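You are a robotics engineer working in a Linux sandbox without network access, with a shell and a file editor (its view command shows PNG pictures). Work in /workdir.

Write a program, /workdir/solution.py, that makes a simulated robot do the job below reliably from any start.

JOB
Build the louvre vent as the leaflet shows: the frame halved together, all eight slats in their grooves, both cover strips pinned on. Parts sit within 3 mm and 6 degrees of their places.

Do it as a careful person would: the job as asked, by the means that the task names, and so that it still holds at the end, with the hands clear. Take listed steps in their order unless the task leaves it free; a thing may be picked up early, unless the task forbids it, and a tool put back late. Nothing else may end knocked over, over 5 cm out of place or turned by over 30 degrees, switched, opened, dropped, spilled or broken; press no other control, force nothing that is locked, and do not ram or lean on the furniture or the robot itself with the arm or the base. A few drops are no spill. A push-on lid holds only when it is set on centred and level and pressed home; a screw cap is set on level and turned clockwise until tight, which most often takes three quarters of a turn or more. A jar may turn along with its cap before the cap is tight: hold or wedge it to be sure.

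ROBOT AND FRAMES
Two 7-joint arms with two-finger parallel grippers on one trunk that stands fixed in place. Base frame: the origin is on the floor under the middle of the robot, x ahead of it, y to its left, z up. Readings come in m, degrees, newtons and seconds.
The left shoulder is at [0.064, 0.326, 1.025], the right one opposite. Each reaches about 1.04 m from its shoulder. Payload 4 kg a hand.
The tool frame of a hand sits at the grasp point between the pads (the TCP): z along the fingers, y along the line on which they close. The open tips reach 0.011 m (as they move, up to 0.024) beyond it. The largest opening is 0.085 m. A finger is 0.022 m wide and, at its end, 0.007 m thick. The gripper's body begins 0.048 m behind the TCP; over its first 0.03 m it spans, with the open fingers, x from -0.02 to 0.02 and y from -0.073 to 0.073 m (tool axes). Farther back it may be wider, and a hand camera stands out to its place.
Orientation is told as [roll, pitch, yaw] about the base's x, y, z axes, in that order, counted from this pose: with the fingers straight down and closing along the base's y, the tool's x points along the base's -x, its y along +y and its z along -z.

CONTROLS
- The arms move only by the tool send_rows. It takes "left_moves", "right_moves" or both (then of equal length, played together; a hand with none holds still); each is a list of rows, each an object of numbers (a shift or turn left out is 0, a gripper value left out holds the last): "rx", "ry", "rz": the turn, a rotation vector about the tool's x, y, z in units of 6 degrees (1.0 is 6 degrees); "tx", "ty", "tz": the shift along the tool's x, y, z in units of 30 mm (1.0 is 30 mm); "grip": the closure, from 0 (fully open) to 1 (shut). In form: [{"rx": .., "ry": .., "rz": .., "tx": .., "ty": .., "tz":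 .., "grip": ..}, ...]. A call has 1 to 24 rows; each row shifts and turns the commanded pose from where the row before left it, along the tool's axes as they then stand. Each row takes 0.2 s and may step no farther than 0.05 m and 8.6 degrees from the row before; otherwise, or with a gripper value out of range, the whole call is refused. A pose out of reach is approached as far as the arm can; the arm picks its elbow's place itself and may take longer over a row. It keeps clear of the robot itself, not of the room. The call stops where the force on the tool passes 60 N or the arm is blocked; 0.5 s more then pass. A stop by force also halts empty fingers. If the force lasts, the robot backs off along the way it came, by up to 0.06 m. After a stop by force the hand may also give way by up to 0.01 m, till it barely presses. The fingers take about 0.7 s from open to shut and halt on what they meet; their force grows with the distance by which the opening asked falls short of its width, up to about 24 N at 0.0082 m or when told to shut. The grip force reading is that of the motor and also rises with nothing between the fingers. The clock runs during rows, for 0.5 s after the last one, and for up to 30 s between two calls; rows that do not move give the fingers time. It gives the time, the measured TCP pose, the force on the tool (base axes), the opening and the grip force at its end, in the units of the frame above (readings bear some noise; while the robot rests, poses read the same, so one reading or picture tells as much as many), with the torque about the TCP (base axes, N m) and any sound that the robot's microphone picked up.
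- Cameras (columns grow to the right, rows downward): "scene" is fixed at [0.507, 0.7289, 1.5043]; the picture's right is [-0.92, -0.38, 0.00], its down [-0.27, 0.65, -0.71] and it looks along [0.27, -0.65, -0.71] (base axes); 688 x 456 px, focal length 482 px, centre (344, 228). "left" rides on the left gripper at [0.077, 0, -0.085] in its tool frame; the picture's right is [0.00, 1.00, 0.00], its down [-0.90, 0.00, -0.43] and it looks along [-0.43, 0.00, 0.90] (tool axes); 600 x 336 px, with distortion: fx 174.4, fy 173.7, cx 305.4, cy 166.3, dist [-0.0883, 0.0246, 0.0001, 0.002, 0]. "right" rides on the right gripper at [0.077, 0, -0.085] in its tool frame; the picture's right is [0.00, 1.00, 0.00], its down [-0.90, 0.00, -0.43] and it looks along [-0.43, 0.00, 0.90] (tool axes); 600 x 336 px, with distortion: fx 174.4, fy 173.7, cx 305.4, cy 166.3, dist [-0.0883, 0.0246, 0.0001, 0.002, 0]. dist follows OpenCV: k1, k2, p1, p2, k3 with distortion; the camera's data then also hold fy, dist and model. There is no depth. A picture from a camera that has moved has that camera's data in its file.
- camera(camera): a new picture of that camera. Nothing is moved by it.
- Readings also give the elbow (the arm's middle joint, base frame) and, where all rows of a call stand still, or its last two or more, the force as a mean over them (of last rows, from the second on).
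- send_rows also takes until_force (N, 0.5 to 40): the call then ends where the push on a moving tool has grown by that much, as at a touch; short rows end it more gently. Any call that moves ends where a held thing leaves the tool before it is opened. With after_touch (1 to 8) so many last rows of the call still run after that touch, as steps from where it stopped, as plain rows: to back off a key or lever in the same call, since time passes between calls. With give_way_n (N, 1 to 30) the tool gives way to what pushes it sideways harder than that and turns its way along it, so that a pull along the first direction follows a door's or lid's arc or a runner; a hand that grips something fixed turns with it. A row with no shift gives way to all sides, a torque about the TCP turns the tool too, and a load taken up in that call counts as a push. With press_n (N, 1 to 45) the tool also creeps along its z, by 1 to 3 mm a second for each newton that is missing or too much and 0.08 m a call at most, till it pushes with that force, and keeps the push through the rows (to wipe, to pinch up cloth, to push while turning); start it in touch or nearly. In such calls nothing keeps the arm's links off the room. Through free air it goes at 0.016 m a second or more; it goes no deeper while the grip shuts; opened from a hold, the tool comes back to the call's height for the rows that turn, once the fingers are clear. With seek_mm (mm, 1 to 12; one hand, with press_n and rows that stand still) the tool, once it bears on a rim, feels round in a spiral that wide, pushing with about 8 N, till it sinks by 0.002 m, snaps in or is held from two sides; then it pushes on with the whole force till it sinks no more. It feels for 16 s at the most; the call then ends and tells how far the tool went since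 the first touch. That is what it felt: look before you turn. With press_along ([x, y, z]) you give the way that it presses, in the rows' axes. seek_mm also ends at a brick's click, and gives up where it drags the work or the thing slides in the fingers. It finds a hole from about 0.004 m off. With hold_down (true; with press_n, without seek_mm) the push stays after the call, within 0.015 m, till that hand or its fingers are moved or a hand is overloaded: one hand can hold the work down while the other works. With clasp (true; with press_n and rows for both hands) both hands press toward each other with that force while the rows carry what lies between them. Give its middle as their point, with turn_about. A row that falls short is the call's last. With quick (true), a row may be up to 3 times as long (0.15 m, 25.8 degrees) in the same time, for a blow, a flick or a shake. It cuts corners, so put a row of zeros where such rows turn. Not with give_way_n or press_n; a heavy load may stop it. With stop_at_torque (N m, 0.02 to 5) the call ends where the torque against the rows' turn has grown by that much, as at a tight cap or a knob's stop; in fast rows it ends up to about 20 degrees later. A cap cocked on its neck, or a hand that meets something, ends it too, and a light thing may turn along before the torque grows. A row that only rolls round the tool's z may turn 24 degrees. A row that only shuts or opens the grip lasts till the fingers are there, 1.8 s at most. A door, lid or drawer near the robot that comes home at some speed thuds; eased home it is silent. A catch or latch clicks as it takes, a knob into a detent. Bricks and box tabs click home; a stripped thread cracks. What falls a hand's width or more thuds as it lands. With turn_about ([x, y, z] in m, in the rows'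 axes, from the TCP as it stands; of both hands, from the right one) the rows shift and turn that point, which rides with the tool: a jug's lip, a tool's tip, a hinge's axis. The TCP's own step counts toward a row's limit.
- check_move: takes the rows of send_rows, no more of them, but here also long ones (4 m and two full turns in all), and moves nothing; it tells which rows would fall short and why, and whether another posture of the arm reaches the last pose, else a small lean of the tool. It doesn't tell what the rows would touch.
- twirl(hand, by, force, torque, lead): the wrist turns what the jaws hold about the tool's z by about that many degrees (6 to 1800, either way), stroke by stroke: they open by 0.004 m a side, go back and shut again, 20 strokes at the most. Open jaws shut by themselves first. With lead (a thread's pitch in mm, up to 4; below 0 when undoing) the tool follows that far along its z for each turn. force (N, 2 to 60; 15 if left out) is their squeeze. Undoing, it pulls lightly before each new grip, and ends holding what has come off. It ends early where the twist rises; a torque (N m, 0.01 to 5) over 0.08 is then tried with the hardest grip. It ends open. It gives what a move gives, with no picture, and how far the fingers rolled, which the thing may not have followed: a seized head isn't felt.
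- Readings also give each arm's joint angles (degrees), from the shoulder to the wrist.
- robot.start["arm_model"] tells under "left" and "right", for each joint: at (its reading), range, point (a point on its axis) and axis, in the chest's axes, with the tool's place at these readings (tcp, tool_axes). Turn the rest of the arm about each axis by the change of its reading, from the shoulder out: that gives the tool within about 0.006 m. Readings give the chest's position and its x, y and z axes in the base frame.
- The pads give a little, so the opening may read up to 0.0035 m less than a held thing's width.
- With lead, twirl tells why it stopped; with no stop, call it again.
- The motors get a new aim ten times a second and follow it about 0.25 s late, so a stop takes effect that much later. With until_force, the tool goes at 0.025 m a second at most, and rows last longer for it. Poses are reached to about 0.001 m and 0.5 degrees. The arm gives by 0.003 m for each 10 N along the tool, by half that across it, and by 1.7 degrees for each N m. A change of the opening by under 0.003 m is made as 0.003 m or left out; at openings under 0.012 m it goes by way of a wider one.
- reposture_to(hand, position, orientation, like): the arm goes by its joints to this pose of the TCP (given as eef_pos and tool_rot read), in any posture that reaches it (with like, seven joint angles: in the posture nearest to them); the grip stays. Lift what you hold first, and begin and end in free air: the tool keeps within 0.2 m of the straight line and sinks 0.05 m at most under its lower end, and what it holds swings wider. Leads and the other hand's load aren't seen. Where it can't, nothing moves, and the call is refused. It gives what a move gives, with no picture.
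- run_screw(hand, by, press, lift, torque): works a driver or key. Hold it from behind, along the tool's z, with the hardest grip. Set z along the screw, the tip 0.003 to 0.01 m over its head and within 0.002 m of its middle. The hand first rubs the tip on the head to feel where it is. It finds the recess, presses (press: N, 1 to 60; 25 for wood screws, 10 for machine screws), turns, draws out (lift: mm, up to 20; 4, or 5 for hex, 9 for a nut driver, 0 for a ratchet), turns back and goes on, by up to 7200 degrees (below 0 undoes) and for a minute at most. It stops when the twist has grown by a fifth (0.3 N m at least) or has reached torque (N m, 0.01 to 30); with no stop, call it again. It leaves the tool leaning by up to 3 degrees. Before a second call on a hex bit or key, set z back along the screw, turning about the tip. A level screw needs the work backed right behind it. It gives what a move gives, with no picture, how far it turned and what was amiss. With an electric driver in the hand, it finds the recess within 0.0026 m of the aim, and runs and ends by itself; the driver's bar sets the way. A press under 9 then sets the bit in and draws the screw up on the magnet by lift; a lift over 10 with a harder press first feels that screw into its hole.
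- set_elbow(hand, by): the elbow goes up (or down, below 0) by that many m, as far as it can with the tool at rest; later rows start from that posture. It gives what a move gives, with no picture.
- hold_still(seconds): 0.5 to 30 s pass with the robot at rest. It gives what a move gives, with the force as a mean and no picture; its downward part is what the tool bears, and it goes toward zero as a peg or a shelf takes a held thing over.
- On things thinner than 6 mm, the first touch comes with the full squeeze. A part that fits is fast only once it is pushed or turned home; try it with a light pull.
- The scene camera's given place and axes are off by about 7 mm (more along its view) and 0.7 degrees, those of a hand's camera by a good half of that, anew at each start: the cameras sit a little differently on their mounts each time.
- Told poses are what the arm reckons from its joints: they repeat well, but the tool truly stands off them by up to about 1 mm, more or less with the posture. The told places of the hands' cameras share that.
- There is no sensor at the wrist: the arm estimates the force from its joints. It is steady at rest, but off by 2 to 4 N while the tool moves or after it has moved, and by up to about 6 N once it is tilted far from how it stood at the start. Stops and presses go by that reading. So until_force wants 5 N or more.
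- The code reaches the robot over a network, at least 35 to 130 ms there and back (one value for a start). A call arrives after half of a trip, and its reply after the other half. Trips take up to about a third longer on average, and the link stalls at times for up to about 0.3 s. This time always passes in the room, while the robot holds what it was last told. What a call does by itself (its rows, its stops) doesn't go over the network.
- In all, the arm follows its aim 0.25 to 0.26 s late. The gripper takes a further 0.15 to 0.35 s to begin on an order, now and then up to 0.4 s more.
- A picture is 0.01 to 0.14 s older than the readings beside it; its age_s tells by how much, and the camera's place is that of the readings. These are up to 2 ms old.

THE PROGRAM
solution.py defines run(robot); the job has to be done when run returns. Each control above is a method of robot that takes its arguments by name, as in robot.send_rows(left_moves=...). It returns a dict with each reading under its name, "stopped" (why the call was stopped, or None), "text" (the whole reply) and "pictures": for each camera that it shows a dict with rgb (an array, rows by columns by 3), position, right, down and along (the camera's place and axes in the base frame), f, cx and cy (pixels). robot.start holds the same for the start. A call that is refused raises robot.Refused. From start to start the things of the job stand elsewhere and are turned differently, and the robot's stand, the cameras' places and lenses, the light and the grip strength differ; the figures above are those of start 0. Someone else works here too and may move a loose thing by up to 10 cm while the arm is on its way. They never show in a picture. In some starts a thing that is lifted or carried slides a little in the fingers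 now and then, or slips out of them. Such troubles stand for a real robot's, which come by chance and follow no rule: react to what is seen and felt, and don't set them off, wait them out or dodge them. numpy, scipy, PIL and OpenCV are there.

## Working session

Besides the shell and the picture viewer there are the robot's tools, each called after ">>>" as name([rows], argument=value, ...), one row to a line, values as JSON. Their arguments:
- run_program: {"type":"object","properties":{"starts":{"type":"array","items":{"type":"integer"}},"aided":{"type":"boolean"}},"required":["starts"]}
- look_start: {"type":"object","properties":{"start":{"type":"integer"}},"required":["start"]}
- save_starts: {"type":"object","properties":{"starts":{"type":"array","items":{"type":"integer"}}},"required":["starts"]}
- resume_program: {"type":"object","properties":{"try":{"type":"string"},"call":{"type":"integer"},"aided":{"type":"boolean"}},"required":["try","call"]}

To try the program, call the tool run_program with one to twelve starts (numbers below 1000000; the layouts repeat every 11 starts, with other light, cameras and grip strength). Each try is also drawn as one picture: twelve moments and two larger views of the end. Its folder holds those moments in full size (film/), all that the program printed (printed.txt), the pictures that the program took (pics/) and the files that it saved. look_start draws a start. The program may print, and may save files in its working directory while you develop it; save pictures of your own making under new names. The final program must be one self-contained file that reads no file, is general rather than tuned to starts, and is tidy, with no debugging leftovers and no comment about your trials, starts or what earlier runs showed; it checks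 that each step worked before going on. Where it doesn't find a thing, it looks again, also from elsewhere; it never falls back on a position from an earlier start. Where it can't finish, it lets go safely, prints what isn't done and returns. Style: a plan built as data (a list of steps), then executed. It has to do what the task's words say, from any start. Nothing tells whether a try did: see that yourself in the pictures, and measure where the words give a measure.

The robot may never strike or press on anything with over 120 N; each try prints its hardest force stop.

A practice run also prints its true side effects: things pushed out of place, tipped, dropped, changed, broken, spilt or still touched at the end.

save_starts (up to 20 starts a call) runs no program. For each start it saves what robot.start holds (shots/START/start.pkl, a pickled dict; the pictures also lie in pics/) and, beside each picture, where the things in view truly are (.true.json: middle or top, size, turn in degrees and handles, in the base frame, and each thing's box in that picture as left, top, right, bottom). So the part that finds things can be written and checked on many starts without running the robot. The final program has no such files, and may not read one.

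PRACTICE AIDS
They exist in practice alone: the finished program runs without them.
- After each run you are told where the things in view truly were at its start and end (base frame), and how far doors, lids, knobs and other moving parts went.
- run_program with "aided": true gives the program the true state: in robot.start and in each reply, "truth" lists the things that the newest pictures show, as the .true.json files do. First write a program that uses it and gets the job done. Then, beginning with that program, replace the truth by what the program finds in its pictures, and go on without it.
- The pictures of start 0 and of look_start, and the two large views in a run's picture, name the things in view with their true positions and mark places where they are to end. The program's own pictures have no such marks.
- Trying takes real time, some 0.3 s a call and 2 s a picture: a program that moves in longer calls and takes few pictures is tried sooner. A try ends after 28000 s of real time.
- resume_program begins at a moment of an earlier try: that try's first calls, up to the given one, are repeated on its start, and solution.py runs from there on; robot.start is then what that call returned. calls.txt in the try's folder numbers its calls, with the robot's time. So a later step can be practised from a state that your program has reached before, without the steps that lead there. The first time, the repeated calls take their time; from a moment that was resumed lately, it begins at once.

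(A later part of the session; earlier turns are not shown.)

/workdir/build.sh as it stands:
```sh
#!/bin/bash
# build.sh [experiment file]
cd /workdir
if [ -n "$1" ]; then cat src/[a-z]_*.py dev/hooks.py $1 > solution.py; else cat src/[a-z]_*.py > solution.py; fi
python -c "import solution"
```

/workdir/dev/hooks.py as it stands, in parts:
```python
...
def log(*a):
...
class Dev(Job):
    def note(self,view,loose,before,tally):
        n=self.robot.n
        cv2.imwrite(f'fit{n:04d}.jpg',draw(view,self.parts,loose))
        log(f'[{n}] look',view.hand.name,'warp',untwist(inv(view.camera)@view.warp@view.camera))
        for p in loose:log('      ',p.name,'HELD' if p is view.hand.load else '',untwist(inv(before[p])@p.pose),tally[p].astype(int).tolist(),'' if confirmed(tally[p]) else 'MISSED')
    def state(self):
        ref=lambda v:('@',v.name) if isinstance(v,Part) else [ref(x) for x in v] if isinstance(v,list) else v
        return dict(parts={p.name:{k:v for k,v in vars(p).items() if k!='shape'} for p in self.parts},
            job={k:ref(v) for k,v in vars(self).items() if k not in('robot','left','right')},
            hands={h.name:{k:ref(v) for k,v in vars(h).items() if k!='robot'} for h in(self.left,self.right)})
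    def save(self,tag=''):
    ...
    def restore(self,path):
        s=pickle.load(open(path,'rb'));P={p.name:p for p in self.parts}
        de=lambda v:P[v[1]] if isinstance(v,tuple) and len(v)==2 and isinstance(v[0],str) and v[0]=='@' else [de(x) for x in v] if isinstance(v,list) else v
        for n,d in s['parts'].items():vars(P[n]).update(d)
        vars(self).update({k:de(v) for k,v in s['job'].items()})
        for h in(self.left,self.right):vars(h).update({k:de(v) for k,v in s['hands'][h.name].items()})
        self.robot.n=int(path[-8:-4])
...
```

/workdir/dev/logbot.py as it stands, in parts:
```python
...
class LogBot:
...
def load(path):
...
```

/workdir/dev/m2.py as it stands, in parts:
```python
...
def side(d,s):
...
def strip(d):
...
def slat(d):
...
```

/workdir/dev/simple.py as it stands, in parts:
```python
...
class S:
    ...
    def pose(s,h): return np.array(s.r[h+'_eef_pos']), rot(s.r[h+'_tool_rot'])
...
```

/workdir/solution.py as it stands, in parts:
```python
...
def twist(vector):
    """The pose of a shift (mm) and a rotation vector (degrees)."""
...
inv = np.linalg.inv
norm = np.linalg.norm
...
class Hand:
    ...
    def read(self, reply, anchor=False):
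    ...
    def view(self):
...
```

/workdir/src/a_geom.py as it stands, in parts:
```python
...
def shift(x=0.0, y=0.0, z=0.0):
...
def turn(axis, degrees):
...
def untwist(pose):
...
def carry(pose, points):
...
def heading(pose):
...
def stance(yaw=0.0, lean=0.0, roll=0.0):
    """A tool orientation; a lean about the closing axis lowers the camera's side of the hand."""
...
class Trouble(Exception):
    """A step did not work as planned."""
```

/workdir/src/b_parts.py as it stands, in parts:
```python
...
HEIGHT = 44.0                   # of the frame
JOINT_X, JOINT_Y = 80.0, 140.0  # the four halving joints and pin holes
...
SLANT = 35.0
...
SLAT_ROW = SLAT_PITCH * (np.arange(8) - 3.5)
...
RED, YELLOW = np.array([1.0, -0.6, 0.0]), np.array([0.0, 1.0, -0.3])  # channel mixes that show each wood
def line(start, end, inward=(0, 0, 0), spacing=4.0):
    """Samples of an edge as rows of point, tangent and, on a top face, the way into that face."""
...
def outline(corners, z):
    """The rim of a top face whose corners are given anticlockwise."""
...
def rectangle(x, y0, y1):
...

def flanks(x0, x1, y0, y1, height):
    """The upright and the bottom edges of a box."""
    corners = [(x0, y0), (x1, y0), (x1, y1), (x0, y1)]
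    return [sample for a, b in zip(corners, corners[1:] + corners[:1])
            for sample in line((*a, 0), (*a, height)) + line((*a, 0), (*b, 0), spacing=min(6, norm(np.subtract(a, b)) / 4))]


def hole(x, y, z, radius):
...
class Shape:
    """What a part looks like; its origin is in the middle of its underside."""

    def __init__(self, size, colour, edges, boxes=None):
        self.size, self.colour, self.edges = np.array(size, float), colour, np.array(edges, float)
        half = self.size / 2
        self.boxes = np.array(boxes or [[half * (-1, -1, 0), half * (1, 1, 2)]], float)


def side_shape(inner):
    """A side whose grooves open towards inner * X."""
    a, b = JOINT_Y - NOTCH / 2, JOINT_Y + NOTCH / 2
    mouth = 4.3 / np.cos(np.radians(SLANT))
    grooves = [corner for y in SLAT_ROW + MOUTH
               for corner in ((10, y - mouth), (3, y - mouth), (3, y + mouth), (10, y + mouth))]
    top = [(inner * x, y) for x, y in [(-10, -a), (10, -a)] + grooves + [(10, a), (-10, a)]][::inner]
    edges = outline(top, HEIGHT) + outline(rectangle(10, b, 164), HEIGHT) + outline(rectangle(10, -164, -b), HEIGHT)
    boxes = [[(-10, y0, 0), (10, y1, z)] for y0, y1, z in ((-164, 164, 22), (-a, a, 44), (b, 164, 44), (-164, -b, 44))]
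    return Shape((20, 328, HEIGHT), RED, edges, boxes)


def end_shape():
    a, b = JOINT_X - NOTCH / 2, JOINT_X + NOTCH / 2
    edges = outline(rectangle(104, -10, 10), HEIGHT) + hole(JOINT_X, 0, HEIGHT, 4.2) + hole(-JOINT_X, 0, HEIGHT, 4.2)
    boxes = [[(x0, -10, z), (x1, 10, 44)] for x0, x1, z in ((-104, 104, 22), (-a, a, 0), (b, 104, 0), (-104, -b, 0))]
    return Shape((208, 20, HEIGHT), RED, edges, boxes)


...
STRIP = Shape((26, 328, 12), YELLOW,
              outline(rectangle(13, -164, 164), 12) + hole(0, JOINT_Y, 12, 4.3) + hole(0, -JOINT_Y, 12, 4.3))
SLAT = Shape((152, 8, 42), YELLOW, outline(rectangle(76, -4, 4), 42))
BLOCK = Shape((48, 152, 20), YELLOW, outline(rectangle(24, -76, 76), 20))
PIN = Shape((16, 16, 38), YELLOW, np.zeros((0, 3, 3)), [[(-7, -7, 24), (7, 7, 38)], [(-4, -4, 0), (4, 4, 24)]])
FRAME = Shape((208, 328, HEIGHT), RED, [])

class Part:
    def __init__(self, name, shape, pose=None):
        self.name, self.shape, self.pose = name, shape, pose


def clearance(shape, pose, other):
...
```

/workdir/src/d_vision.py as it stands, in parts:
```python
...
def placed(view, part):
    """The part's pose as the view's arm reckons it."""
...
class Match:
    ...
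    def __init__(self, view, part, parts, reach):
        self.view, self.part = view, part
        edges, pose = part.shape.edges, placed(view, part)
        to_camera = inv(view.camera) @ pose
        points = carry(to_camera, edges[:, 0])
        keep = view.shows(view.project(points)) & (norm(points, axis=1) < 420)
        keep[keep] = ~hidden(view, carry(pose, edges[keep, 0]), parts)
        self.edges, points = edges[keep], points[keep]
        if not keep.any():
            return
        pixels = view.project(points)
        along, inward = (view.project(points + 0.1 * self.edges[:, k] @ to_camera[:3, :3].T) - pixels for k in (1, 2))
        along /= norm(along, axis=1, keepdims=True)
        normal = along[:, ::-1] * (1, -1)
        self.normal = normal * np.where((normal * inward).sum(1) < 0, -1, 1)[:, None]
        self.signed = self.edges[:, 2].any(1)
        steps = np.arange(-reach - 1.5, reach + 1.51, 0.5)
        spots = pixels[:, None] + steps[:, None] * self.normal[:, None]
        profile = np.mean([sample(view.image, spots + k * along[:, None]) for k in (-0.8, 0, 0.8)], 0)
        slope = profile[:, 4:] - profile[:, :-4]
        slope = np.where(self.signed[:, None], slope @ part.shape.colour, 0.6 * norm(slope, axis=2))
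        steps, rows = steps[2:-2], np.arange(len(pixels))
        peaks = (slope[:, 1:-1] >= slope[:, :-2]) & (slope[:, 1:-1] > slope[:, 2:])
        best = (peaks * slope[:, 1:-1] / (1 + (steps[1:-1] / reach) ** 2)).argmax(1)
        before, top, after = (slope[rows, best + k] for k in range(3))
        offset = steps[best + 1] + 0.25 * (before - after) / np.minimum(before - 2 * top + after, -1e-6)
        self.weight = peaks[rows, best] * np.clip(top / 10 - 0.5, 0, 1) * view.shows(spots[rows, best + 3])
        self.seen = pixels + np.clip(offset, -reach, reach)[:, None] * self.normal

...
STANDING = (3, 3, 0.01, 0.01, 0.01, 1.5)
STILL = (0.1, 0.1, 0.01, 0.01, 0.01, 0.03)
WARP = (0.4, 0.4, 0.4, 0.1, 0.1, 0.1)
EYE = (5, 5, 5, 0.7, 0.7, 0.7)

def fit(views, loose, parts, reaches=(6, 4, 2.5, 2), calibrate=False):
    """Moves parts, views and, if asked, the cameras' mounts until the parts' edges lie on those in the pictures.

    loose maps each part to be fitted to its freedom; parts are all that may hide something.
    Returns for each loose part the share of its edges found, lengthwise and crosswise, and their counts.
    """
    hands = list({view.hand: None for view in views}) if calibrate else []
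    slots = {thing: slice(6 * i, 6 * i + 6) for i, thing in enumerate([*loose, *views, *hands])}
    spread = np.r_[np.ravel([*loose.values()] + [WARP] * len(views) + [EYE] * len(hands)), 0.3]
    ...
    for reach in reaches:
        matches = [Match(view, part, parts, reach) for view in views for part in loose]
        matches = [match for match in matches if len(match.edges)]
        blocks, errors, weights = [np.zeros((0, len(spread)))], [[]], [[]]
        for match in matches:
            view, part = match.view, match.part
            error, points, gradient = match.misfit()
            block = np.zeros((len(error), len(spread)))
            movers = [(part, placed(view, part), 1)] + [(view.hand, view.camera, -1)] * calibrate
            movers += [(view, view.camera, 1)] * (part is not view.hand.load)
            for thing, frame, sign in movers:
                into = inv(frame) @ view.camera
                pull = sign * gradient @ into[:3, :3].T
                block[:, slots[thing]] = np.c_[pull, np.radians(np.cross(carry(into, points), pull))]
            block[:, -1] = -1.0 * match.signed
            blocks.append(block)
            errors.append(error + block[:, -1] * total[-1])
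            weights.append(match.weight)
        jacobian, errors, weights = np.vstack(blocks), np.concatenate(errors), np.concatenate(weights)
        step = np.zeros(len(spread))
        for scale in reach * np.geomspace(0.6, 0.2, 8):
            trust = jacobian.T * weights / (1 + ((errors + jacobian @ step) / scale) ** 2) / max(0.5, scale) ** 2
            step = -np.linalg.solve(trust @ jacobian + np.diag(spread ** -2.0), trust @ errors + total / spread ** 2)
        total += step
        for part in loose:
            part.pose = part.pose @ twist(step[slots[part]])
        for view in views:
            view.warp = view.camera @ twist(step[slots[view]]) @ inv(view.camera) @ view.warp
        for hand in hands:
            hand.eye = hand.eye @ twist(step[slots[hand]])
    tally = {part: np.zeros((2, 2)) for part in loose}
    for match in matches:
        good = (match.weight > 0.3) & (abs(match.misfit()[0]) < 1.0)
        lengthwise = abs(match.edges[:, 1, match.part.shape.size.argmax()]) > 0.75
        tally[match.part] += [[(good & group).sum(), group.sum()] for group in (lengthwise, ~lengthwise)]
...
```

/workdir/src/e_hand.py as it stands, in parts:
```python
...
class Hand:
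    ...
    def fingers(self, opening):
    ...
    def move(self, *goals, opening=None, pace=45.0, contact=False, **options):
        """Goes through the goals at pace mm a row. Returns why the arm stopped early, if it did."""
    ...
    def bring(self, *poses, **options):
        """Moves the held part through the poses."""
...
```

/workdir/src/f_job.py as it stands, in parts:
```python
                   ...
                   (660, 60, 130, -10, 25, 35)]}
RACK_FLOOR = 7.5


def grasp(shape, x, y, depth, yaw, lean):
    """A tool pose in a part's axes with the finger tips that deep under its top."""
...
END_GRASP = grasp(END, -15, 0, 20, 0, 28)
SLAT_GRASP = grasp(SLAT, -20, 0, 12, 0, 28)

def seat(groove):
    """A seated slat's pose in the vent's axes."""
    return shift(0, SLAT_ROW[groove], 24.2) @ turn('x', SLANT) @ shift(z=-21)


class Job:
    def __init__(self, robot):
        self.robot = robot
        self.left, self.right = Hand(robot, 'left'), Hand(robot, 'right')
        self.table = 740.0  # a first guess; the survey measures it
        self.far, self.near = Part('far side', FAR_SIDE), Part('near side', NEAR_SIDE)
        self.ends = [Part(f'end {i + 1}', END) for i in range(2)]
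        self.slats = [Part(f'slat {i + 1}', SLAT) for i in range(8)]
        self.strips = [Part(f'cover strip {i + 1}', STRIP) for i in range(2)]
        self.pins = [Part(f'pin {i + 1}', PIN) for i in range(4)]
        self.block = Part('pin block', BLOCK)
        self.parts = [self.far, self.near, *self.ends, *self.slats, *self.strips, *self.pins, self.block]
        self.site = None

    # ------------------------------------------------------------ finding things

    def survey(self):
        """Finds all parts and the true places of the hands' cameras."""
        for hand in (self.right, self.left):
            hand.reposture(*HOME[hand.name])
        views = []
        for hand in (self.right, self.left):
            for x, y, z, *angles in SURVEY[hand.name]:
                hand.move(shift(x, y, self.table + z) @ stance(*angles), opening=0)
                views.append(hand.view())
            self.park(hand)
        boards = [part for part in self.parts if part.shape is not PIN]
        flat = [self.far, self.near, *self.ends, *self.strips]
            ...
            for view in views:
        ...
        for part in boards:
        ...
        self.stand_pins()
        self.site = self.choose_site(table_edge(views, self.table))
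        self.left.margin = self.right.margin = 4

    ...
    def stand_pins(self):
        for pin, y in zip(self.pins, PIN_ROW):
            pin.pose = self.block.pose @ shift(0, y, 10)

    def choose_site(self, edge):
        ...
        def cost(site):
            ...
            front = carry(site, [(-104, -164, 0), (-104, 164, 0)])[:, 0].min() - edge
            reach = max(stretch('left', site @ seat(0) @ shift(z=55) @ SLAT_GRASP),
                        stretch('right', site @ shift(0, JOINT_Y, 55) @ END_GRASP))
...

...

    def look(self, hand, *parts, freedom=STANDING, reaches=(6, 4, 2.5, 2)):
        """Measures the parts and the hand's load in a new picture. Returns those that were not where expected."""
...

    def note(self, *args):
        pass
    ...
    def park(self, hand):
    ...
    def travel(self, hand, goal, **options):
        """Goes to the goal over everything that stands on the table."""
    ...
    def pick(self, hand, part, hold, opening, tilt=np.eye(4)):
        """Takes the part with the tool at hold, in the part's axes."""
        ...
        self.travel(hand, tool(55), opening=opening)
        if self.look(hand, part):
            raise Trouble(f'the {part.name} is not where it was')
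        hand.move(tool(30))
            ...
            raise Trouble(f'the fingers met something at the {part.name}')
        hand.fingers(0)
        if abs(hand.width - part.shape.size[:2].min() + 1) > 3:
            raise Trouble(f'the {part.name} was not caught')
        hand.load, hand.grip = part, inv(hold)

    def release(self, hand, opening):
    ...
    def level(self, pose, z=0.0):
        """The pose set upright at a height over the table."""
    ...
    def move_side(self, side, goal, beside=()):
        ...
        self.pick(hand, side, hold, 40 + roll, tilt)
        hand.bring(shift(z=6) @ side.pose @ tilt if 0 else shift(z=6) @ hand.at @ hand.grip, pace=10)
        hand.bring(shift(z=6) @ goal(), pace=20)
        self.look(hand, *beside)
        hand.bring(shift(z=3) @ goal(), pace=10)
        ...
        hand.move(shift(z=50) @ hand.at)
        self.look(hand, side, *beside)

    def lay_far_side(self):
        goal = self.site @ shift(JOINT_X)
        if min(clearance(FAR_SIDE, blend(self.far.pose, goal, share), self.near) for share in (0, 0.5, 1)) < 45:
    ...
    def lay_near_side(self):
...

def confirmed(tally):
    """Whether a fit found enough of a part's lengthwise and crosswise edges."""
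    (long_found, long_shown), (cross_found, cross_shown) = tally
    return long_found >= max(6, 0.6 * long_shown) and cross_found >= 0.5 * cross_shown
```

View /workdir/v/a.png

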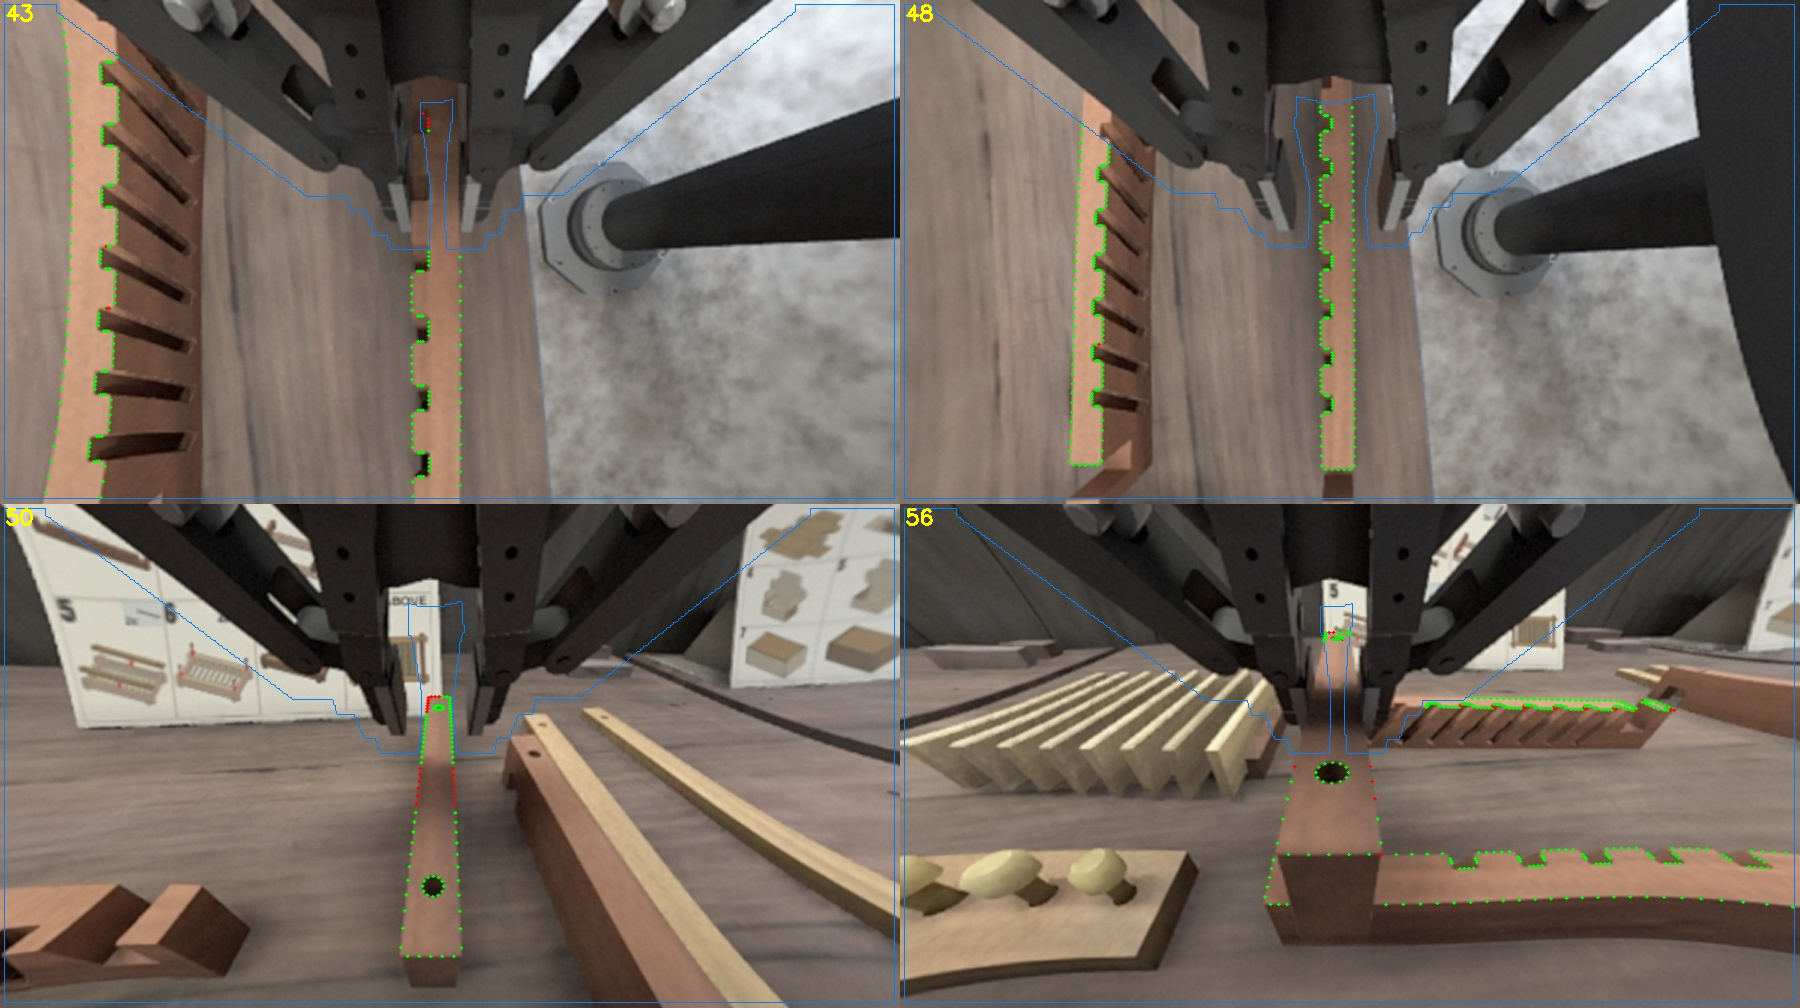

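```bash
cd /workdir; python - <<'E'
import re
p='src/b_parts.py';s=open(p).read()
s=s.replace('''def flanks(x0, x1, y0, y1, height):
    """The upright and the bottom edges of a box."""
    corners = [(x0, y0), (x1, y0), (x1, y1), (x0, y1)]
    return [sample for a, b in zip(corners, corners[1:] + corners[:1])
            for sample in line((*a, 0), (*a, height)) + line((*a, 0), (*b, 0), spacing=min(6, norm(np.subtract(a, b)) / 4))]
''','''def butts(x, y, height):
    """The upright and the bottom edges of a bar's two end faces."""
    return [sample for end in (-x, x) for sample in line((end, -y, 0), (end, y, 0), spacing=y / 4)
            + line((end, -y, 0), (end, -y, height)) + line((end, y, 0), (end, y, height))]
''')
s=s.replace('''    edges = outline(rectangle(104, -10, 10), HEIGHT) + hole(JOINT_X, 0, HEIGHT, 4.2) + hole(-JOINT_X, 0, HEIGHT, 4.2)
''','''    edges = outline(rectangle(104, -10, 10), HEIGHT) + butts(104, 10, HEIGHT)
    edges += hole(JOINT_X, 0, HEIGHT, 4.2) + hole(-JOINT_X, 0, HEIGHT, 4.2)
''')
s=s.replace("SLAT = Shape((152, 8, 42), YELLOW, outline(rectangle(76, -4, 4), 42))","SLAT = Shape((152, 8, 42), YELLOW, outline(rectangle(76, -4, 4), 42) + butts(76, 4, 42))")
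s=s.replace("FRAME = Shape((208, 328, HEIGHT), RED, [])","FRAME = Shape((208, 328, HEIGHT), RED, np.zeros((0, 3, 3)))")
s=s.replace('''        self.name, self.shape, self.pose = name, shape, pose
''','''        self.name, self.shape, self.pose = name, shape, pose
        self.base = None  # the part that it moves with
''')
open(p,'w').write(s)
p='src/d_vision.py';s=open(p).read()
s=s.replace('''            movers = [(part, placed(view, part), 1)] + [(view.hand, view.camera, -1)] * calibrate
''','''            movers = [(thing, placed(view, thing), 1) for thing in (part, part.base) if thing in loose]
            movers += [(view.hand, view.camera, -1)] * calibrate
''')
s=s.replace('''            part.pose = part.pose @ twist(step[slots[part]])
''','''            move_with_riders(part, part.pose @ twist(step[slots[part]]), parts)
''')
s=s.replace('''def fit(views, loose''','''def move_with_riders(base, pose, parts):
    for part in parts:
        if part.base is base:
            part.pose = pose @ inv(base.pose) @ part.pose
    base.pose = pose


def fit(views, loose''')
open(p,'w').write(s)
E
python - <<'E'
import cv2,glob
print(sorted(glob.glob('/workdir/runs/00[2-5]*/pics/*'))[:80])
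E
cat runs/005_start0/solution.py | tail -40
```

```text
['/workdir/runs/002_start0/pics/000_left.json', '/workdir/runs/002_start0/pics/000_left.png', '/workdir/runs/002_start0/pics/000_right.json', '/workdir/runs/002_start0/pics/000_right.png', '/workdir/runs/002_start0/pics/000_scene.json', '/workdir/runs/002_start0/pics/000_scene.png', '/workdir/runs/002_start0/pics/002_right.json', '/workdir/runs/002_start0/pics/002_right.png', '/workdir/runs/002_start0/pics/005_right.json', '/workdir/runs/002_start0/pics/005_right.png', '/workdir/runs/002_start0/pics/007_right.json', '/workdir/runs/002_start0/pics/007_right.png', '/workdir/runs/002_start0/pics/009_right.json', '/workdir/runs/002_start0/pics/009_right.png', '/workdir/runs/002_start0/pics/011_right.json', '/workdir/runs/002_start0/pics/011_right.png', '/workdir/runs/002_start0/pics/014_right.json', '/workdir/runs/002_start0/pics/014_right.png', '/workdir/runs/002_start0/pics/016_right.json', '/workdir/runs/002_start0/pics/016_right.png', '/workdir/runs/002_start0/pics/018_right.json', '/workdir/runs/002_start0/pics/018_right.png', '/workdir/runs/002_start0/pics/021_right.json', '/workdir/runs/002_start0/pics/021_right.png', '/workdir/runs/002_start0/pics/023_right.json', '/workdir/runs/002_start0/pics/023_right.png', '/workdir/runs/002_start0/pics/026_right.json', '/workdir/runs/002_start0/pics/026_right.png', '/workdir/runs/002_start0/pics/029_right.json', '/workdir/runs/002_start0/pics/029_right.png', '/workdir/runs/002_start0/pics/031_right.json', '/workdir/runs/002_start0/pics/031_right.png', '/workdir/runs/002_start0/pics/033_right.json', '/workdir/runs/002_start0/pics/033_right.png', '/workdir/runs/002_start0/pics/036_right.json', '/workdir/runs/002_start0/pics/036_right.png', '/workdir/runs/002_start0/pics/038_right.json',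 '/workdir/runs/002_start0/pics/038_right.png', '/workdir/runs/002_start0/pics/040_right.json', '/workdir/runs/002_start0/pics/040_right.png', '/workdir/runs/002_start0/pics/043_right.json', '/workdir/runs/002_start0/pics/043_right.png', '/workdir/runs/002_start0/pics/045_right.json', '/workdir/runs/002_start0/pics/045_right.png', '/workdir/runs/002_start0/pics/047_right.json', '/workdir/runs/002_start0/pics/047_right.png', '/workdir/runs/002_start0/pics/050_left.json', '/workdir/runs/002_start0/pics/050_left.png', '/workdir/runs/002_start0/pics/052_left.json', '/workdir/runs/002_start0/pics/052_left.png', '/workdir/runs/002_start0/pics/054_left.json', '/workdir/runs/002_start0/pics/054_left.png', '/workdir/runs/002_start0/pics/058_left.json', '/workdir/runs/002_start0/pics/058_left.png', '/workdir/runs/002_start0/pics/060_left.json', '/workdir/runs/002_start0/pics/060_left.png', '/workdir/runs/003_start0/pics/000_left.json', '/workdir/runs/003_start0/pics/000_left.png', '/workdir/runs/003_start0/pics/000_right.json', '/workdir/runs/003_start0/pics/000_right.png', '/workdir/runs/003_start0/pics/000_scene.json', '/workdir/runs/003_start0/pics/000_scene.png', '/workdir/runs/003_start0/pics/003_right.json', '/workdir/runs/003_start0/pics/003_right.png', '/workdir/runs/003_start0/pics/067_right.json', '/workdir/runs/003_start0/pics/067_right.png', '/workdir/runs/003_start0/pics/070_right.json', '/workdir/runs/003_start0/pics/070_right.png', '/workdir/runs/003_start0/pics/074_right.json', '/workdir/runs/003_start0/pics/074_right.png', '/workdir/runs/003_start0/pics/077_right.json', '/workdir/runs/003_start0/pics/077_right.png', '/workdir/runs/003_start0/pics/081_right.json', '/workdir/runs/003_start0/pics/081_right.png', '/workdir/runs/003_start0/pics/084_right.json', '/workdir/runs/003_start0/pics/084_right.png',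 '/workdir/runs/003_start0/pics/088_right.json', '/workdir/runs/003_start0/pics/088_right.png', '/workdir/runs/003_start0/pics/091_right.json', '/workdir/runs/003_start0/pics/091_right.png']
import sys
sys.path.insert(0,'/workdir/dev')
from simple import *
def run(robot):
    s=S(robot);h='left'
    s.go('right',[0.45,-0.35,1.0],rot([0,0,0]))
    s.r=s.robot.reposture_to(hand=h,position=[0.48,0.27,1.05],orientation=[0,0,0],like=[-27.5,25.8,-60.2,78.8,22.3,87.8,149.1]);s.cmd[h]=s.pose(h)
    def to(p,R,grip=None):
        s.cmd[h]=s.pose(h);s.go(h,p,R,grip);s.cmd[h]=s.pose(h);s.go(h,p,R,grip);s.show(h)
    R=zxy([0,0,-20]);top=np.array([0.6065,0.3965,0.788])
    to(top+[0,0,.04]-R[:,2]*.012,R,0.6);s.robot.camera(camera=h)
    to(top-[0,0,.007]-R[:,2]*.012,R);s.robot.camera(camera=h)
    s.r=s.robot.send_rows(left_moves=[{'grip':1.0}]);print(s.r['left_width'],s.r['left_finger_force'])
    to(top+[0,0,.004]-R[:,2]*.012,R);print(s.r['left_contact_force'])
    to(top+[0,0,.1]-R[:,2]*.012,R);s.robot.camera(camera=h)
    to([0.55,0.4,1.1],R)
    c=robot.start['pictures']['scene'];d=c['along'];z=-c['right'];z=z/np.linalg.norm(z);d=d-z*(d@z);d/=np.linalg.norm(d)
    p=c['position']+0.27*d+0.06*z
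    for x in (d,np.cross(z,d)):
        R=np.array([x,np.cross(z,x),z]).T
        try:
            s.r=s.robot.reposture_to(hand=h,position=list(map(float,p)),orientation=list(map(float,Rot.from_matrix(R@R0).as_euler('xyz',degrees=True))))
        except robot.Refused as e: print('REFUSED',e);continue
        s.cmd[h]=s.pose(h);s.show(h);s.robot.camera(camera='scene')
```

```bash
cd /workdir; python - <<'E'
p='src/f_job.py';s=open(p).read()
s=s.replace('''        self.site = None

''','''        self.frame = Part('frame', FRAME)  # where the vent is built; once it is halved together, its parts ride on it

''')
s=s.replace("self.site = self.choose_site","self.frame.pose = self.choose_site").replace("self.site @","self.frame.pose @")
a=s.index("    def look(self");b=s.index("    def note(self")
s=s[:a]+'''    def look(self, hand, loose, reaches=(6, 4, 2.5, 2)):
        """Measures the loose parts and the hand's load in a new picture. Returns those that were not where expected."""
        view, loose = hand.view(), dict(loose)
        if hand.load:
            loose[hand.load] = np.where(slack(hand.grip), 4, 0.4)
        before = {part: part.pose for part in [*self.parts, self.frame]}
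        tally = fit([view], loose, self.parts, reaches)
        missed = [part for part in loose if len(part.shape.edges) and not confirmed(tally[part])]
        self.note(view, loose, before, tally)
        for part in missed:
            part.pose = before[part]
        hand.warp = view.warp
        if hand.load:
            hand.grip = inv(hand.pose) @ hand.load.pose
        return missed

    def span(self, y, inset=0.0):
        """The pose of a bar from the near side to the far side at their own Y."""
        far, near = carry(self.far.pose, (-inset, y, 0)), carry(self.near.pose, (inset, y, 0))
        return shift(*(far + near) / 2) @ turn('z', np.degrees(np.arctan2(*(far - near)[1::-1])))

    def look_at_frame(self, hand, loose=()):
        return self.look(hand, {self.frame: STANDING, self.near: STILL, self.far: RACKING, **dict(loose)})

'''+s[b:]
s=s.replace('''        if self.look(hand, part):
''','''        if self.look(hand, {part: STANDING}):
''')
s=s.replace('''        hand.fingers(0)
        if abs(hand.width - part.shape.size[:2].min() + 1) > 3:
            raise Trouble(f'the {part.name} was not caught')
        hand.load, hand.grip = part, inv(hold)
''','''        off = untwist(hold @ inv(hand.pose) @ hand.warp @ part.pose @ tilt)
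        hand.fingers(0)
        if abs(hand.width - part.shape.size[:2].min() + 1) > 3:
            raise Trouble(f'the {part.name} was not caught')
        hand.load, hand.grip, part.base = part, inv(hold) @ twist(off * slack(inv(hold))), None
        part.pose = hand.pose @ hand.grip
''')
s=s.replace("shift(z=6) @ side.pose @ tilt if 0 else shift(z=6) @ hand.at @ hand.grip","shift(z=6) @ hand.load_at")
s=s.replace("self.look(hand, *beside)","self.look(hand, dict.fromkeys(beside, STANDING))").replace("self.look(hand, side, *beside)","self.look(hand, dict.fromkeys([side, *beside], STANDING))")
s=s.replace('''def seat(groove):
    """A seated slat's pose in the vent's axes."""
    return shift(0, SLAT_ROW[groove], 24.2) @ turn('x', SLANT) @ shift(z=-21)
''','''STRIP_GRASP = grasp(STRIP, 0, -12, 5.5, -90, -24)
PIN_GRASP = grasp(PIN, 0, 0, 8, 0, 20)
SEAT = shift(z=24.2) @ turn('x', SLANT) @ shift(z=-21)  # of a slat, from the bar that spans the sides at its middle


def slack(grip):
    """The ways, in its own axes, in which a pinched part can slide and turn between the pads."""
    across = abs(grip[1, :3]) > 0.7
    return np.r_[~across, across]
''')
s=s.replace("site @ seat(0) @","site @ shift(y=SLAT_ROW[0]) @ SEAT @")
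s=s.replace('''

def confirmed(tally):''','''
    # ------------------------------------------------------------ the ends

    def fit_end(self, end, y):
        hand = self.right
        self.pick(hand, end, END_GRASP, 30)
        hand.move(shift(z=60) @ hand.at, pace=20)
        self.travel(hand, self.span(y) @ shift(z=52) @ END_GRASP, pace=30)
        for x_off, y_off in NUDGES:
            self.look(hand, dict.fromkeys([self.near, self.far], STILL))
            goal = self.span(y) @ shift(x_off, y_off)
            hand.bring(goal @ shift(z=47), pace=10)
            hand.bring(goal @ shift(z=-1), pace=3, until_force=12, contact=True)
            if (inv(goal) @ hand.load_at)[2, 3] < 2:
                break
            hand.bring(goal @ shift(z=52), pace=10)
        else:
            raise Trouble(f'the {end.name} does not go into its notches')
        self.release(hand, 30)
        end.pose = self.level(end.pose)
        hand.move(shift(z=50) @ hand.at)

    def measure_frame(self):
        hand = self.right
        self.travel(hand, self.span(-20) @ shift(z=130) @ stance(-90, -20))
        self.look(hand, dict.fromkeys([self.near, self.far, *self.ends], STANDING))
        self.frame.pose = self.span(0)
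        for part in (self.near, self.far, *self.ends):
            part.base = self.frame
        self.park(hand)

    # ------------------------------------------------------------ the slats

    def fit_slat(self, slat, y):
        hand = self.left
        self.pick(hand, slat, SLAT_GRASP, 16)
        hand.move(shift(z=55) @ hand.at, pace=15)
        seat = lambda x, across, short: self.span(y, 7) @ SEAT @ shift(x, across, short)
        self.travel(hand, seat(0, 1.5, 56) @ SLAT_GRASP, pace=30)
        short = 24 if y == SLAT_ROW[0] else 12
        for x, _ in NUDGES:
            self.look_at_frame(hand)
            hand.bring(seat(x, 1.5, 51), pace=10)
            stopped = hand.bring(seat(x, 1.5, 45), seat(x, -1, 45), seat(x, -0.8, 38), seat(x, -0.3, short), pace=2, until_force=10, contact=True)
            if not stopped:
                break
            hand.bring(seat(x, 1.5, 56), pace=10)
        else:
            raise Trouble(f'the {slat.name} does not go into its grooves')
        self.release(hand, 12)
        hand.move(seat(0, 0, 50) @ SLAT_GRASP, pace=15)
        slat.pose, slat.base = seat(0, 0, 0), self.frame
        self.look_at_frame(hand, {slat: (1, 0.3, 3, 0.5, 2, 0.3)})

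    # ------------------------------------------------------------ the cover strips and their pins

    def fit_strip(self, strip, side):
        hand = self.right
        self.pick(hand, strip, STRIP_GRASP, 40)
        hand.move(shift(z=60) @ hand.at, pace=20)
        self.travel(hand, side.pose @ shift(z=HEIGHT + 10) @ STRIP_GRASP, pace=30)
        self.look_at_frame(hand)
        hand.bring(side.pose @ shift(z=HEIGHT + 3), pace=10)
        hand.bring(side.pose @ shift(z=HEIGHT - 0.7), pace=3, contact=True)
        self.release(hand, 40)
        strip.pose, strip.base = self.level(strip.pose, HEIGHT), self.frame
        hand.move(shift(z=50) @ hand.at)
        self.look_at_frame(hand, {strip: STANDING})

    def fit_pin(self, pin, strip, y):
        hand = self.left
        self.travel(hand, pin.pose @ shift(z=55) @ PIN_GRASP, opening=26)
        self.look(hand, {self.block: STANDING})
        self.pick(hand, pin, PIN_GRASP, 26)
        hand.move(shift(z=40) @ hand.at, pace=10)
        spot = lambda z: shift(*carry(strip.pose, (0, y, z))) @ turn('z', -20)
        self.travel(hand, spot(22) @ PIN_GRASP, pace=30)
        self.look_at_frame(hand, {strip: (1, 1, 0.01, 0.01, 0.01, 0.3)})
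        hand.bring(spot(15), pace=10)
        hand.bring(spot(-13), pace=2, until_force=20, contact=True)
        self.note_pin(inv(spot(0)) @ hand.load_at)
        self.release(hand, 26)
        pin.base = self.frame
        hand.move(shift(z=40) @ hand.at)


def confirmed(tally):''')
s=s.replace("RACK_FLOOR = 7.5\n","RACK_FLOOR = 7.5\nNUDGES = [(0, 0), (1.2, 0), (-1.2, 0), (0, 1.2), (0, -1.2)]\n")
s=s.replace('''            pin.pose = self.block.pose @ shift(0, y, 10)''','''            pin.pose, pin.base = self.block.pose @ shift(0, y, 10), self.block''')
open(p,'w').write(s)
p='src/d_vision.py';s=open(p).read()
s=s.replace("WARP = (","RACKING = (0.01, 1.5, 0.01, 0.01, 0.01, 0.01)\nWARP = (")
open(p,'w').write(s)
p='dev/hooks.py';s=open(p).read()
s=s.replace("    def state(self):","    def note_pin(self,p):log('   PIN',untwist(p))\n    def state(self):")
s=s.replace("return dict(parts={p.name:{k:v for k,v in vars(p).items() if k!='shape'} for p in self.parts},","return dict(parts={p.name:{k:ref(v) for k,v in vars(p).items() if k!='shape'} for p in self.parts+[self.frame]},")
s=s.replace("P={p.name:p for p in self.parts}","P={p.name:p for p in self.parts+[self.frame]}")
s=s.replace("vars(P[n]).update(d)","vars(P[n]).update({k:de(v) for k,v in d.items()})")
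s=s.replace("'' if confirmed(tally[p]) else 'MISSED'","'' if confirmed(tally[p]) or not len(p.shape.edges) else 'MISSED'")
open(p,'w').write(s)
E
cat > dev/exp3.py <<'E'
def run(robot):
    j=Dev(LogBot(robot));j.survey();log('table',j.table,'site',j.frame.pose[:3,3],heading(j.frame.pose));j.save('survey')
    j.lay_far_side();j.save('far');j.lay_near_side();j.save('near');log('rel',untwist(inv(j.far.pose@shift(-160))@j.near.pose))
    j.fit_end(j.ends[0],140);j.save('end1');j.fit_end(j.ends[1],-140);j.save('end2');j.measure_frame();j.save('frame')
    log('rel',untwist(inv(j.far.pose@shift(-160))@j.near.pose),[untwist(inv(j.span(y))@e.pose) for e,y in zip(j.ends,(140,-140))])
    for s,y in zip(j.slats,SLAT_ROW[::-1]):j.fit_slat(s,y);j.save(s.name)
E
./build.sh dev/exp3.py
```

```text
(no output)
```

>>> run_program(starts=[0], aided=true)

```text
start 0: the program crashed; ended at 39 s after 22 calls; force stops 0; side effects: none; picture: runs/010_start0/film.png
truly, at the start (base frame, m): far vent side middle [0.849, -0.017, 0.762], turned -93.0 degrees; near vent side middle [0.565, 0.029, 0.762], turned -94.0 degrees; vent end middle [0.797, -0.232, 0.762], turned -95.0 degrees; cover strip middle [0.755, -0.345, 0.746], turned -2.0 degrees; vent end middle [0.721, -0.297, 0.762], turned -90.0 degrees; cover strip middle [0.768, -0.446, 0.746], turned 6.0 degrees; louvre slat middle [0.773, 0.446, 0.769], turned -98.0 degrees; louvre slat middle [0.769, 0.418, 0.769], turned -98.0 degrees; louvre slat middle [0.766, 0.389, 0.769], turned -98.0 degrees; louvre slat middle [0.762, 0.36, 0.769], turned -98.0 degrees; louvre slat middle [0.758, 0.331, 0.769], turned -98.0 degrees; louvre slat middle [0.754, 0.303, 0.769], turned -98.0 degrees; louvre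 slat middle [0.75, 0.274, 0.769], turned -98.0 degrees; louvre slat middle [0.746, 0.245, 0.769], turned -98.0 degrees; headed pin middle [0.606, 0.396, 0.769], turned -94.0 degrees; headed pin middle [0.603, 0.358, 0.769], turned -94.0 degrees
truly, at the end (base frame, m): far vent side middle [0.849, -0.017, 0.762], turned -93.0 degrees; near vent side middle [0.565, 0.029, 0.762], turned -94.0 degrees; vent end middle [0.797, -0.232, 0.762], turned -95.0 degrees; cover strip middle [0.755, -0.345, 0.746], turned -2.0 degrees; vent end middle [0.721, -0.297, 0.762], turned -90.0 degrees; cover strip middle [0.768, -0.446, 0.746], turned 6.0 degrees; louvre slat middle [0.773, 0.446, 0.769], turned -98.0 degrees; louvre slat middle [0.769, 0.418, 0.769], turned -98.0 degrees; louvre slat middle [0.766, 0.389, 0.769], turned -98.0 degrees; louvre slat middle [0.762, 0.36, 0.769], turned -98.0 degrees; louvre slat middle [0.758, 0.331, 0.769], turned -98.0 degrees; louvre slat middle [0.754, 0.303, 0.769], turned -98.0 degrees; louvre slat middle [0.75, 0.274, 0.769], turned -98.0 degrees; louvre slat middle [0.746, 0.245, 0.769], turned -98.0 degrees; headed pin middle [0.606, 0.396, 0.769], turned -94.0 degrees; headed pin middle [0.603, 0.358, 0.769], turned -94.0 degrees
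Traceback (most recent call last):
  File "solution.py", line 851, in run
    j=Dev(LogBot(robot));j.survey();log('table',j.table,'site',j.frame.pose[:3,3],heading(j.frame.pose));j.save('survey')
                         ~~~~~~~~^^
  File "solution.py", line 573, in survey
    raise Trouble(f'the {part.name} was not found')
<run_path>.Trouble: the slat 5 was not found
```

```bash
cd /workdir; python - <<'E'
p='src/b_parts.py';s=open(p).read()
s=s.replace('''    def __init__(self, size, colour, edges, boxes=None):
        self.size, self.colour, self.edges = np.array(size, float), colour, np.array(edges, float)
''','''    def __init__(self, size, colour, edges, boxes=None, in_hand=()):
        self.size, self.colour, self.edges = np.array(size, float), colour, np.reshape(edges, (-1, 3, 3))
        self.held_edges = np.reshape([*edges, *in_hand], (-1, 3, 3))
''')
s=s.replace('''    edges = outline(rectangle(104, -10, 10), HEIGHT) + butts(104, 10, HEIGHT)
    edges += hole(JOINT_X, 0, HEIGHT, 4.2) + hole(-JOINT_X, 0, HEIGHT, 4.2)
''','''    edges = outline(rectangle(104, -10, 10), HEIGHT) + hole(JOINT_X, 0, HEIGHT, 4.2) + hole(-JOINT_X, 0, HEIGHT, 4.2)
''').replace("RED, edges, boxes)\n\n\nFAR","RED, edges, boxes, butts(104, 10, HEIGHT))\n\n\nFAR")
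s=s.replace("42) + butts(76, 4, 42))","42), in_hand=butts(76, 4, 42))").replace("np.zeros((0, 3, 3))","[]")
open(p,'w').write(s)
p='src/d_vision.py';s=open(p).read()
s=s.replace("        edges, pose = part.shape.edges, placed(view, part)\n","        edges = part.shape.held_edges if part is view.hand.load else part.shape.edges\n        pose = placed(view, part)\n")
open(p,'w').write(s)
E
cat > dev/replay.py <<'E'
"""python dev/replay.py RUN : runs solution.py against the logged replies of a run (offline), in /tmp/replay"""
import sys,os,glob,shutil,runpy
sys.path.insert(0,'/workdir/dev')
from logbot import load
class End(BaseException):pass
class Replay:
    class Refused(Exception):pass
    def __init__(s,run):
        L=load(run+'/log.pkl');s.start=L[0][2];s.L=[l for l in L[1:] if l[0]!='note'];s.i=0
    def __getattr__(s,name):
        def call(**kw):
            if s.i>=len(s.L) or s.L[s.i][0]!=name:raise End(f'diverged at {s.i+1}: {name}')
            s.i+=1;return s.L[s.i-1][2]
        return call
if __name__=='__main__':
    run=sorted(glob.glob(f'/workdir/runs/{sys.argv[1]}*'))[-1];r=Replay(run)
    shutil.rmtree('/workdir/runs/rep',ignore_errors=True);os.makedirs('/workdir/runs/rep');os.chdir('/workdir/runs/rep')
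    try:runpy.run_path('/workdir/solution.py')['run'](r)
    except End as e:print(e)
E
./build.sh dev/exp3.py; python dev/replay.py 010; tail -3 runs/rep/dev.txt
```

```text
diverged at 23: send_rows
[22]   move left [ 479.8  359.8 1019.6] err [ 0.26 -0.12  0.4   0.    0.    0.1 ] F [ 0.  -0.4  0.8] w 0.0 st 518 
table 740.4947081193236 site [650.    40.   740.49] -6.000000000000001
[22] ==== survey
```

>>> run_program(starts=[0], aided=true)

```text
start 0: the program crashed; ended at 161 s after 95 calls; force stops 0; side effects: vent slat8 is still touched; picture: runs/011_start0/film.png
truly, at the start (base frame, m): far vent side middle [0.849, -0.017, 0.762], turned -93.0 degrees; near vent side middle [0.565, 0.029, 0.762], turned -94.0 degrees; vent end middle [0.797, -0.232, 0.762], turned -95.0 degrees; cover strip middle [0.755, -0.345, 0.746], turned -2.0 degrees; vent end middle [0.721, -0.297, 0.762], turned -90.0 degrees; cover strip middle [0.768, -0.446, 0.746], turned 6.0 degrees; louvre slat middle [0.773, 0.446, 0.769], turned -98.0 degrees; louvre slat middle [0.769, 0.418, 0.769], turned -98.0 degrees; louvre slat middle [0.766, 0.389, 0.769], turned -98.0 degrees; louvre slat middle [0.762, 0.36, 0.769], turned -98.0 degrees; louvre slat middle [0.758, 0.331, 0.769], turned -98.0 degrees; louvre slat middle [0.754, 0.303, 0.769], turned -98.0 degrees; louvre slat middle [0.75, 0.274, 0.769], turned -98.0 degrees; louvre slat middle [0.746, 0.245, 0.769], turned -98.0 degrees; headed pin middle [0.606, 0.396, 0.769], turned -94.0 degrees; headed pin middle [0.603, 0.358, 0.769], turned -94.0 degrees
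truly, at the end (base frame, m): far vent side middle [0.728, 0.035, 0.762], turned -95.0 degrees; near vent side middle [0.568, 0.049, 0.762], turned -95.0 degrees; vent end middle [0.661, 0.181, 0.762], turned -95.0 degrees; cover strip middle [0.755, -0.345, 0.746], turned -2.0 degrees; vent end middle [0.636, -0.097, 0.762], turned -95.0 degrees; cover strip middle [0.768, -0.446, 0.746], turned 6.0 degrees; louvre slat middle [0.773, 0.446, 0.769], turned -98.0 degrees; louvre slat middle [0.769, 0.418, 0.769], turned -98.0 degrees; louvre slat middle [0.766, 0.389, 0.769], turned -98.0 degrees; louvre slat middle [0.762, 0.36, 0.769], turned -98.0 degrees; louvre slat middle [0.758, 0.331, 0.769], turned -98.0 degrees; louvre slat middle [0.754, 0.303, 0.769], turned -98.0 degrees; louvre slat middle [0.75, 0.274, 0.769], turned -98.0 degrees; louvre slat middle [0.654, 0.112, 0.811], turned -95.0 degrees; headed pin middle [0.606, 0.396, 0.769], turned -94.0 degrees; headed pin middle [0.603, 0.358, 0.769], turned -94.0 degrees
Traceback (most recent call last):
  File "solution.py", line 856, in run
    for s,y in zip(j.slats,SLAT_ROW[::-1]):j.fit_slat(s,y);j.save(s.name)
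                                           ~~~~~~~~~~^^^^^
  File "solution.py", line 752, in fit_slat
    self.look_at_frame(hand)
    ~~~~~~~~~~~~~~~~~~^^^^^^
  File "solution.py", line 641, in look_at_frame
    return self.look(hand, {self.frame: STANDING, self.near: STILL, self.far: RACKING, **dict(loose)})
           ~~~~~~~~~^^^^^^^^^^^^^^^^^^^^^^^^^^^^^^^^^^^^^^^^^^^^^^^^^^^^^^^^^^^^^^^^^^^^^^^^^^^^^^^^^^
  File "solution.py", line 625, in look
    tally = fit([view], loose, self.parts, reaches)
  File "solution.py", line 310, in fit
    matches = [Match(view, part, parts, reach) for view in views for part in loose]
               ~~~~~^^^^^^^^^^^^^^^^^^^^^^^^^^
  File "solution.py", line 251, in __init__
    keep = view.shows(view.project(points)) & (norm(points, axis=1) < 420)
           ~~~~~~~~~~^^^^^^^^^^^^^^^^^^^^^^
  File "solution.py", line 212, in shows
    return sample(self.free, pixels) == 255
           ~~~~~~^^^^^^^^^^^^^^^^^^^
  File "solution.py", line 221, in sample
    return cv2.remap(image, *grid, cv2.INTER_LINEAR).reshape(pixels.shape[:-1] + image.shape[2:])
           ~~~~~~~~~^^^^^^^^^^^^^^^^^^^^^^^^^^^^^^^^
cv2.error: OpenCV(4.12.0) /io/opencv/modules/imgproc/src/imgwarp.cpp:1703: error: (-215:Assertion failed) !_map1.empty() in function 'remap'
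```

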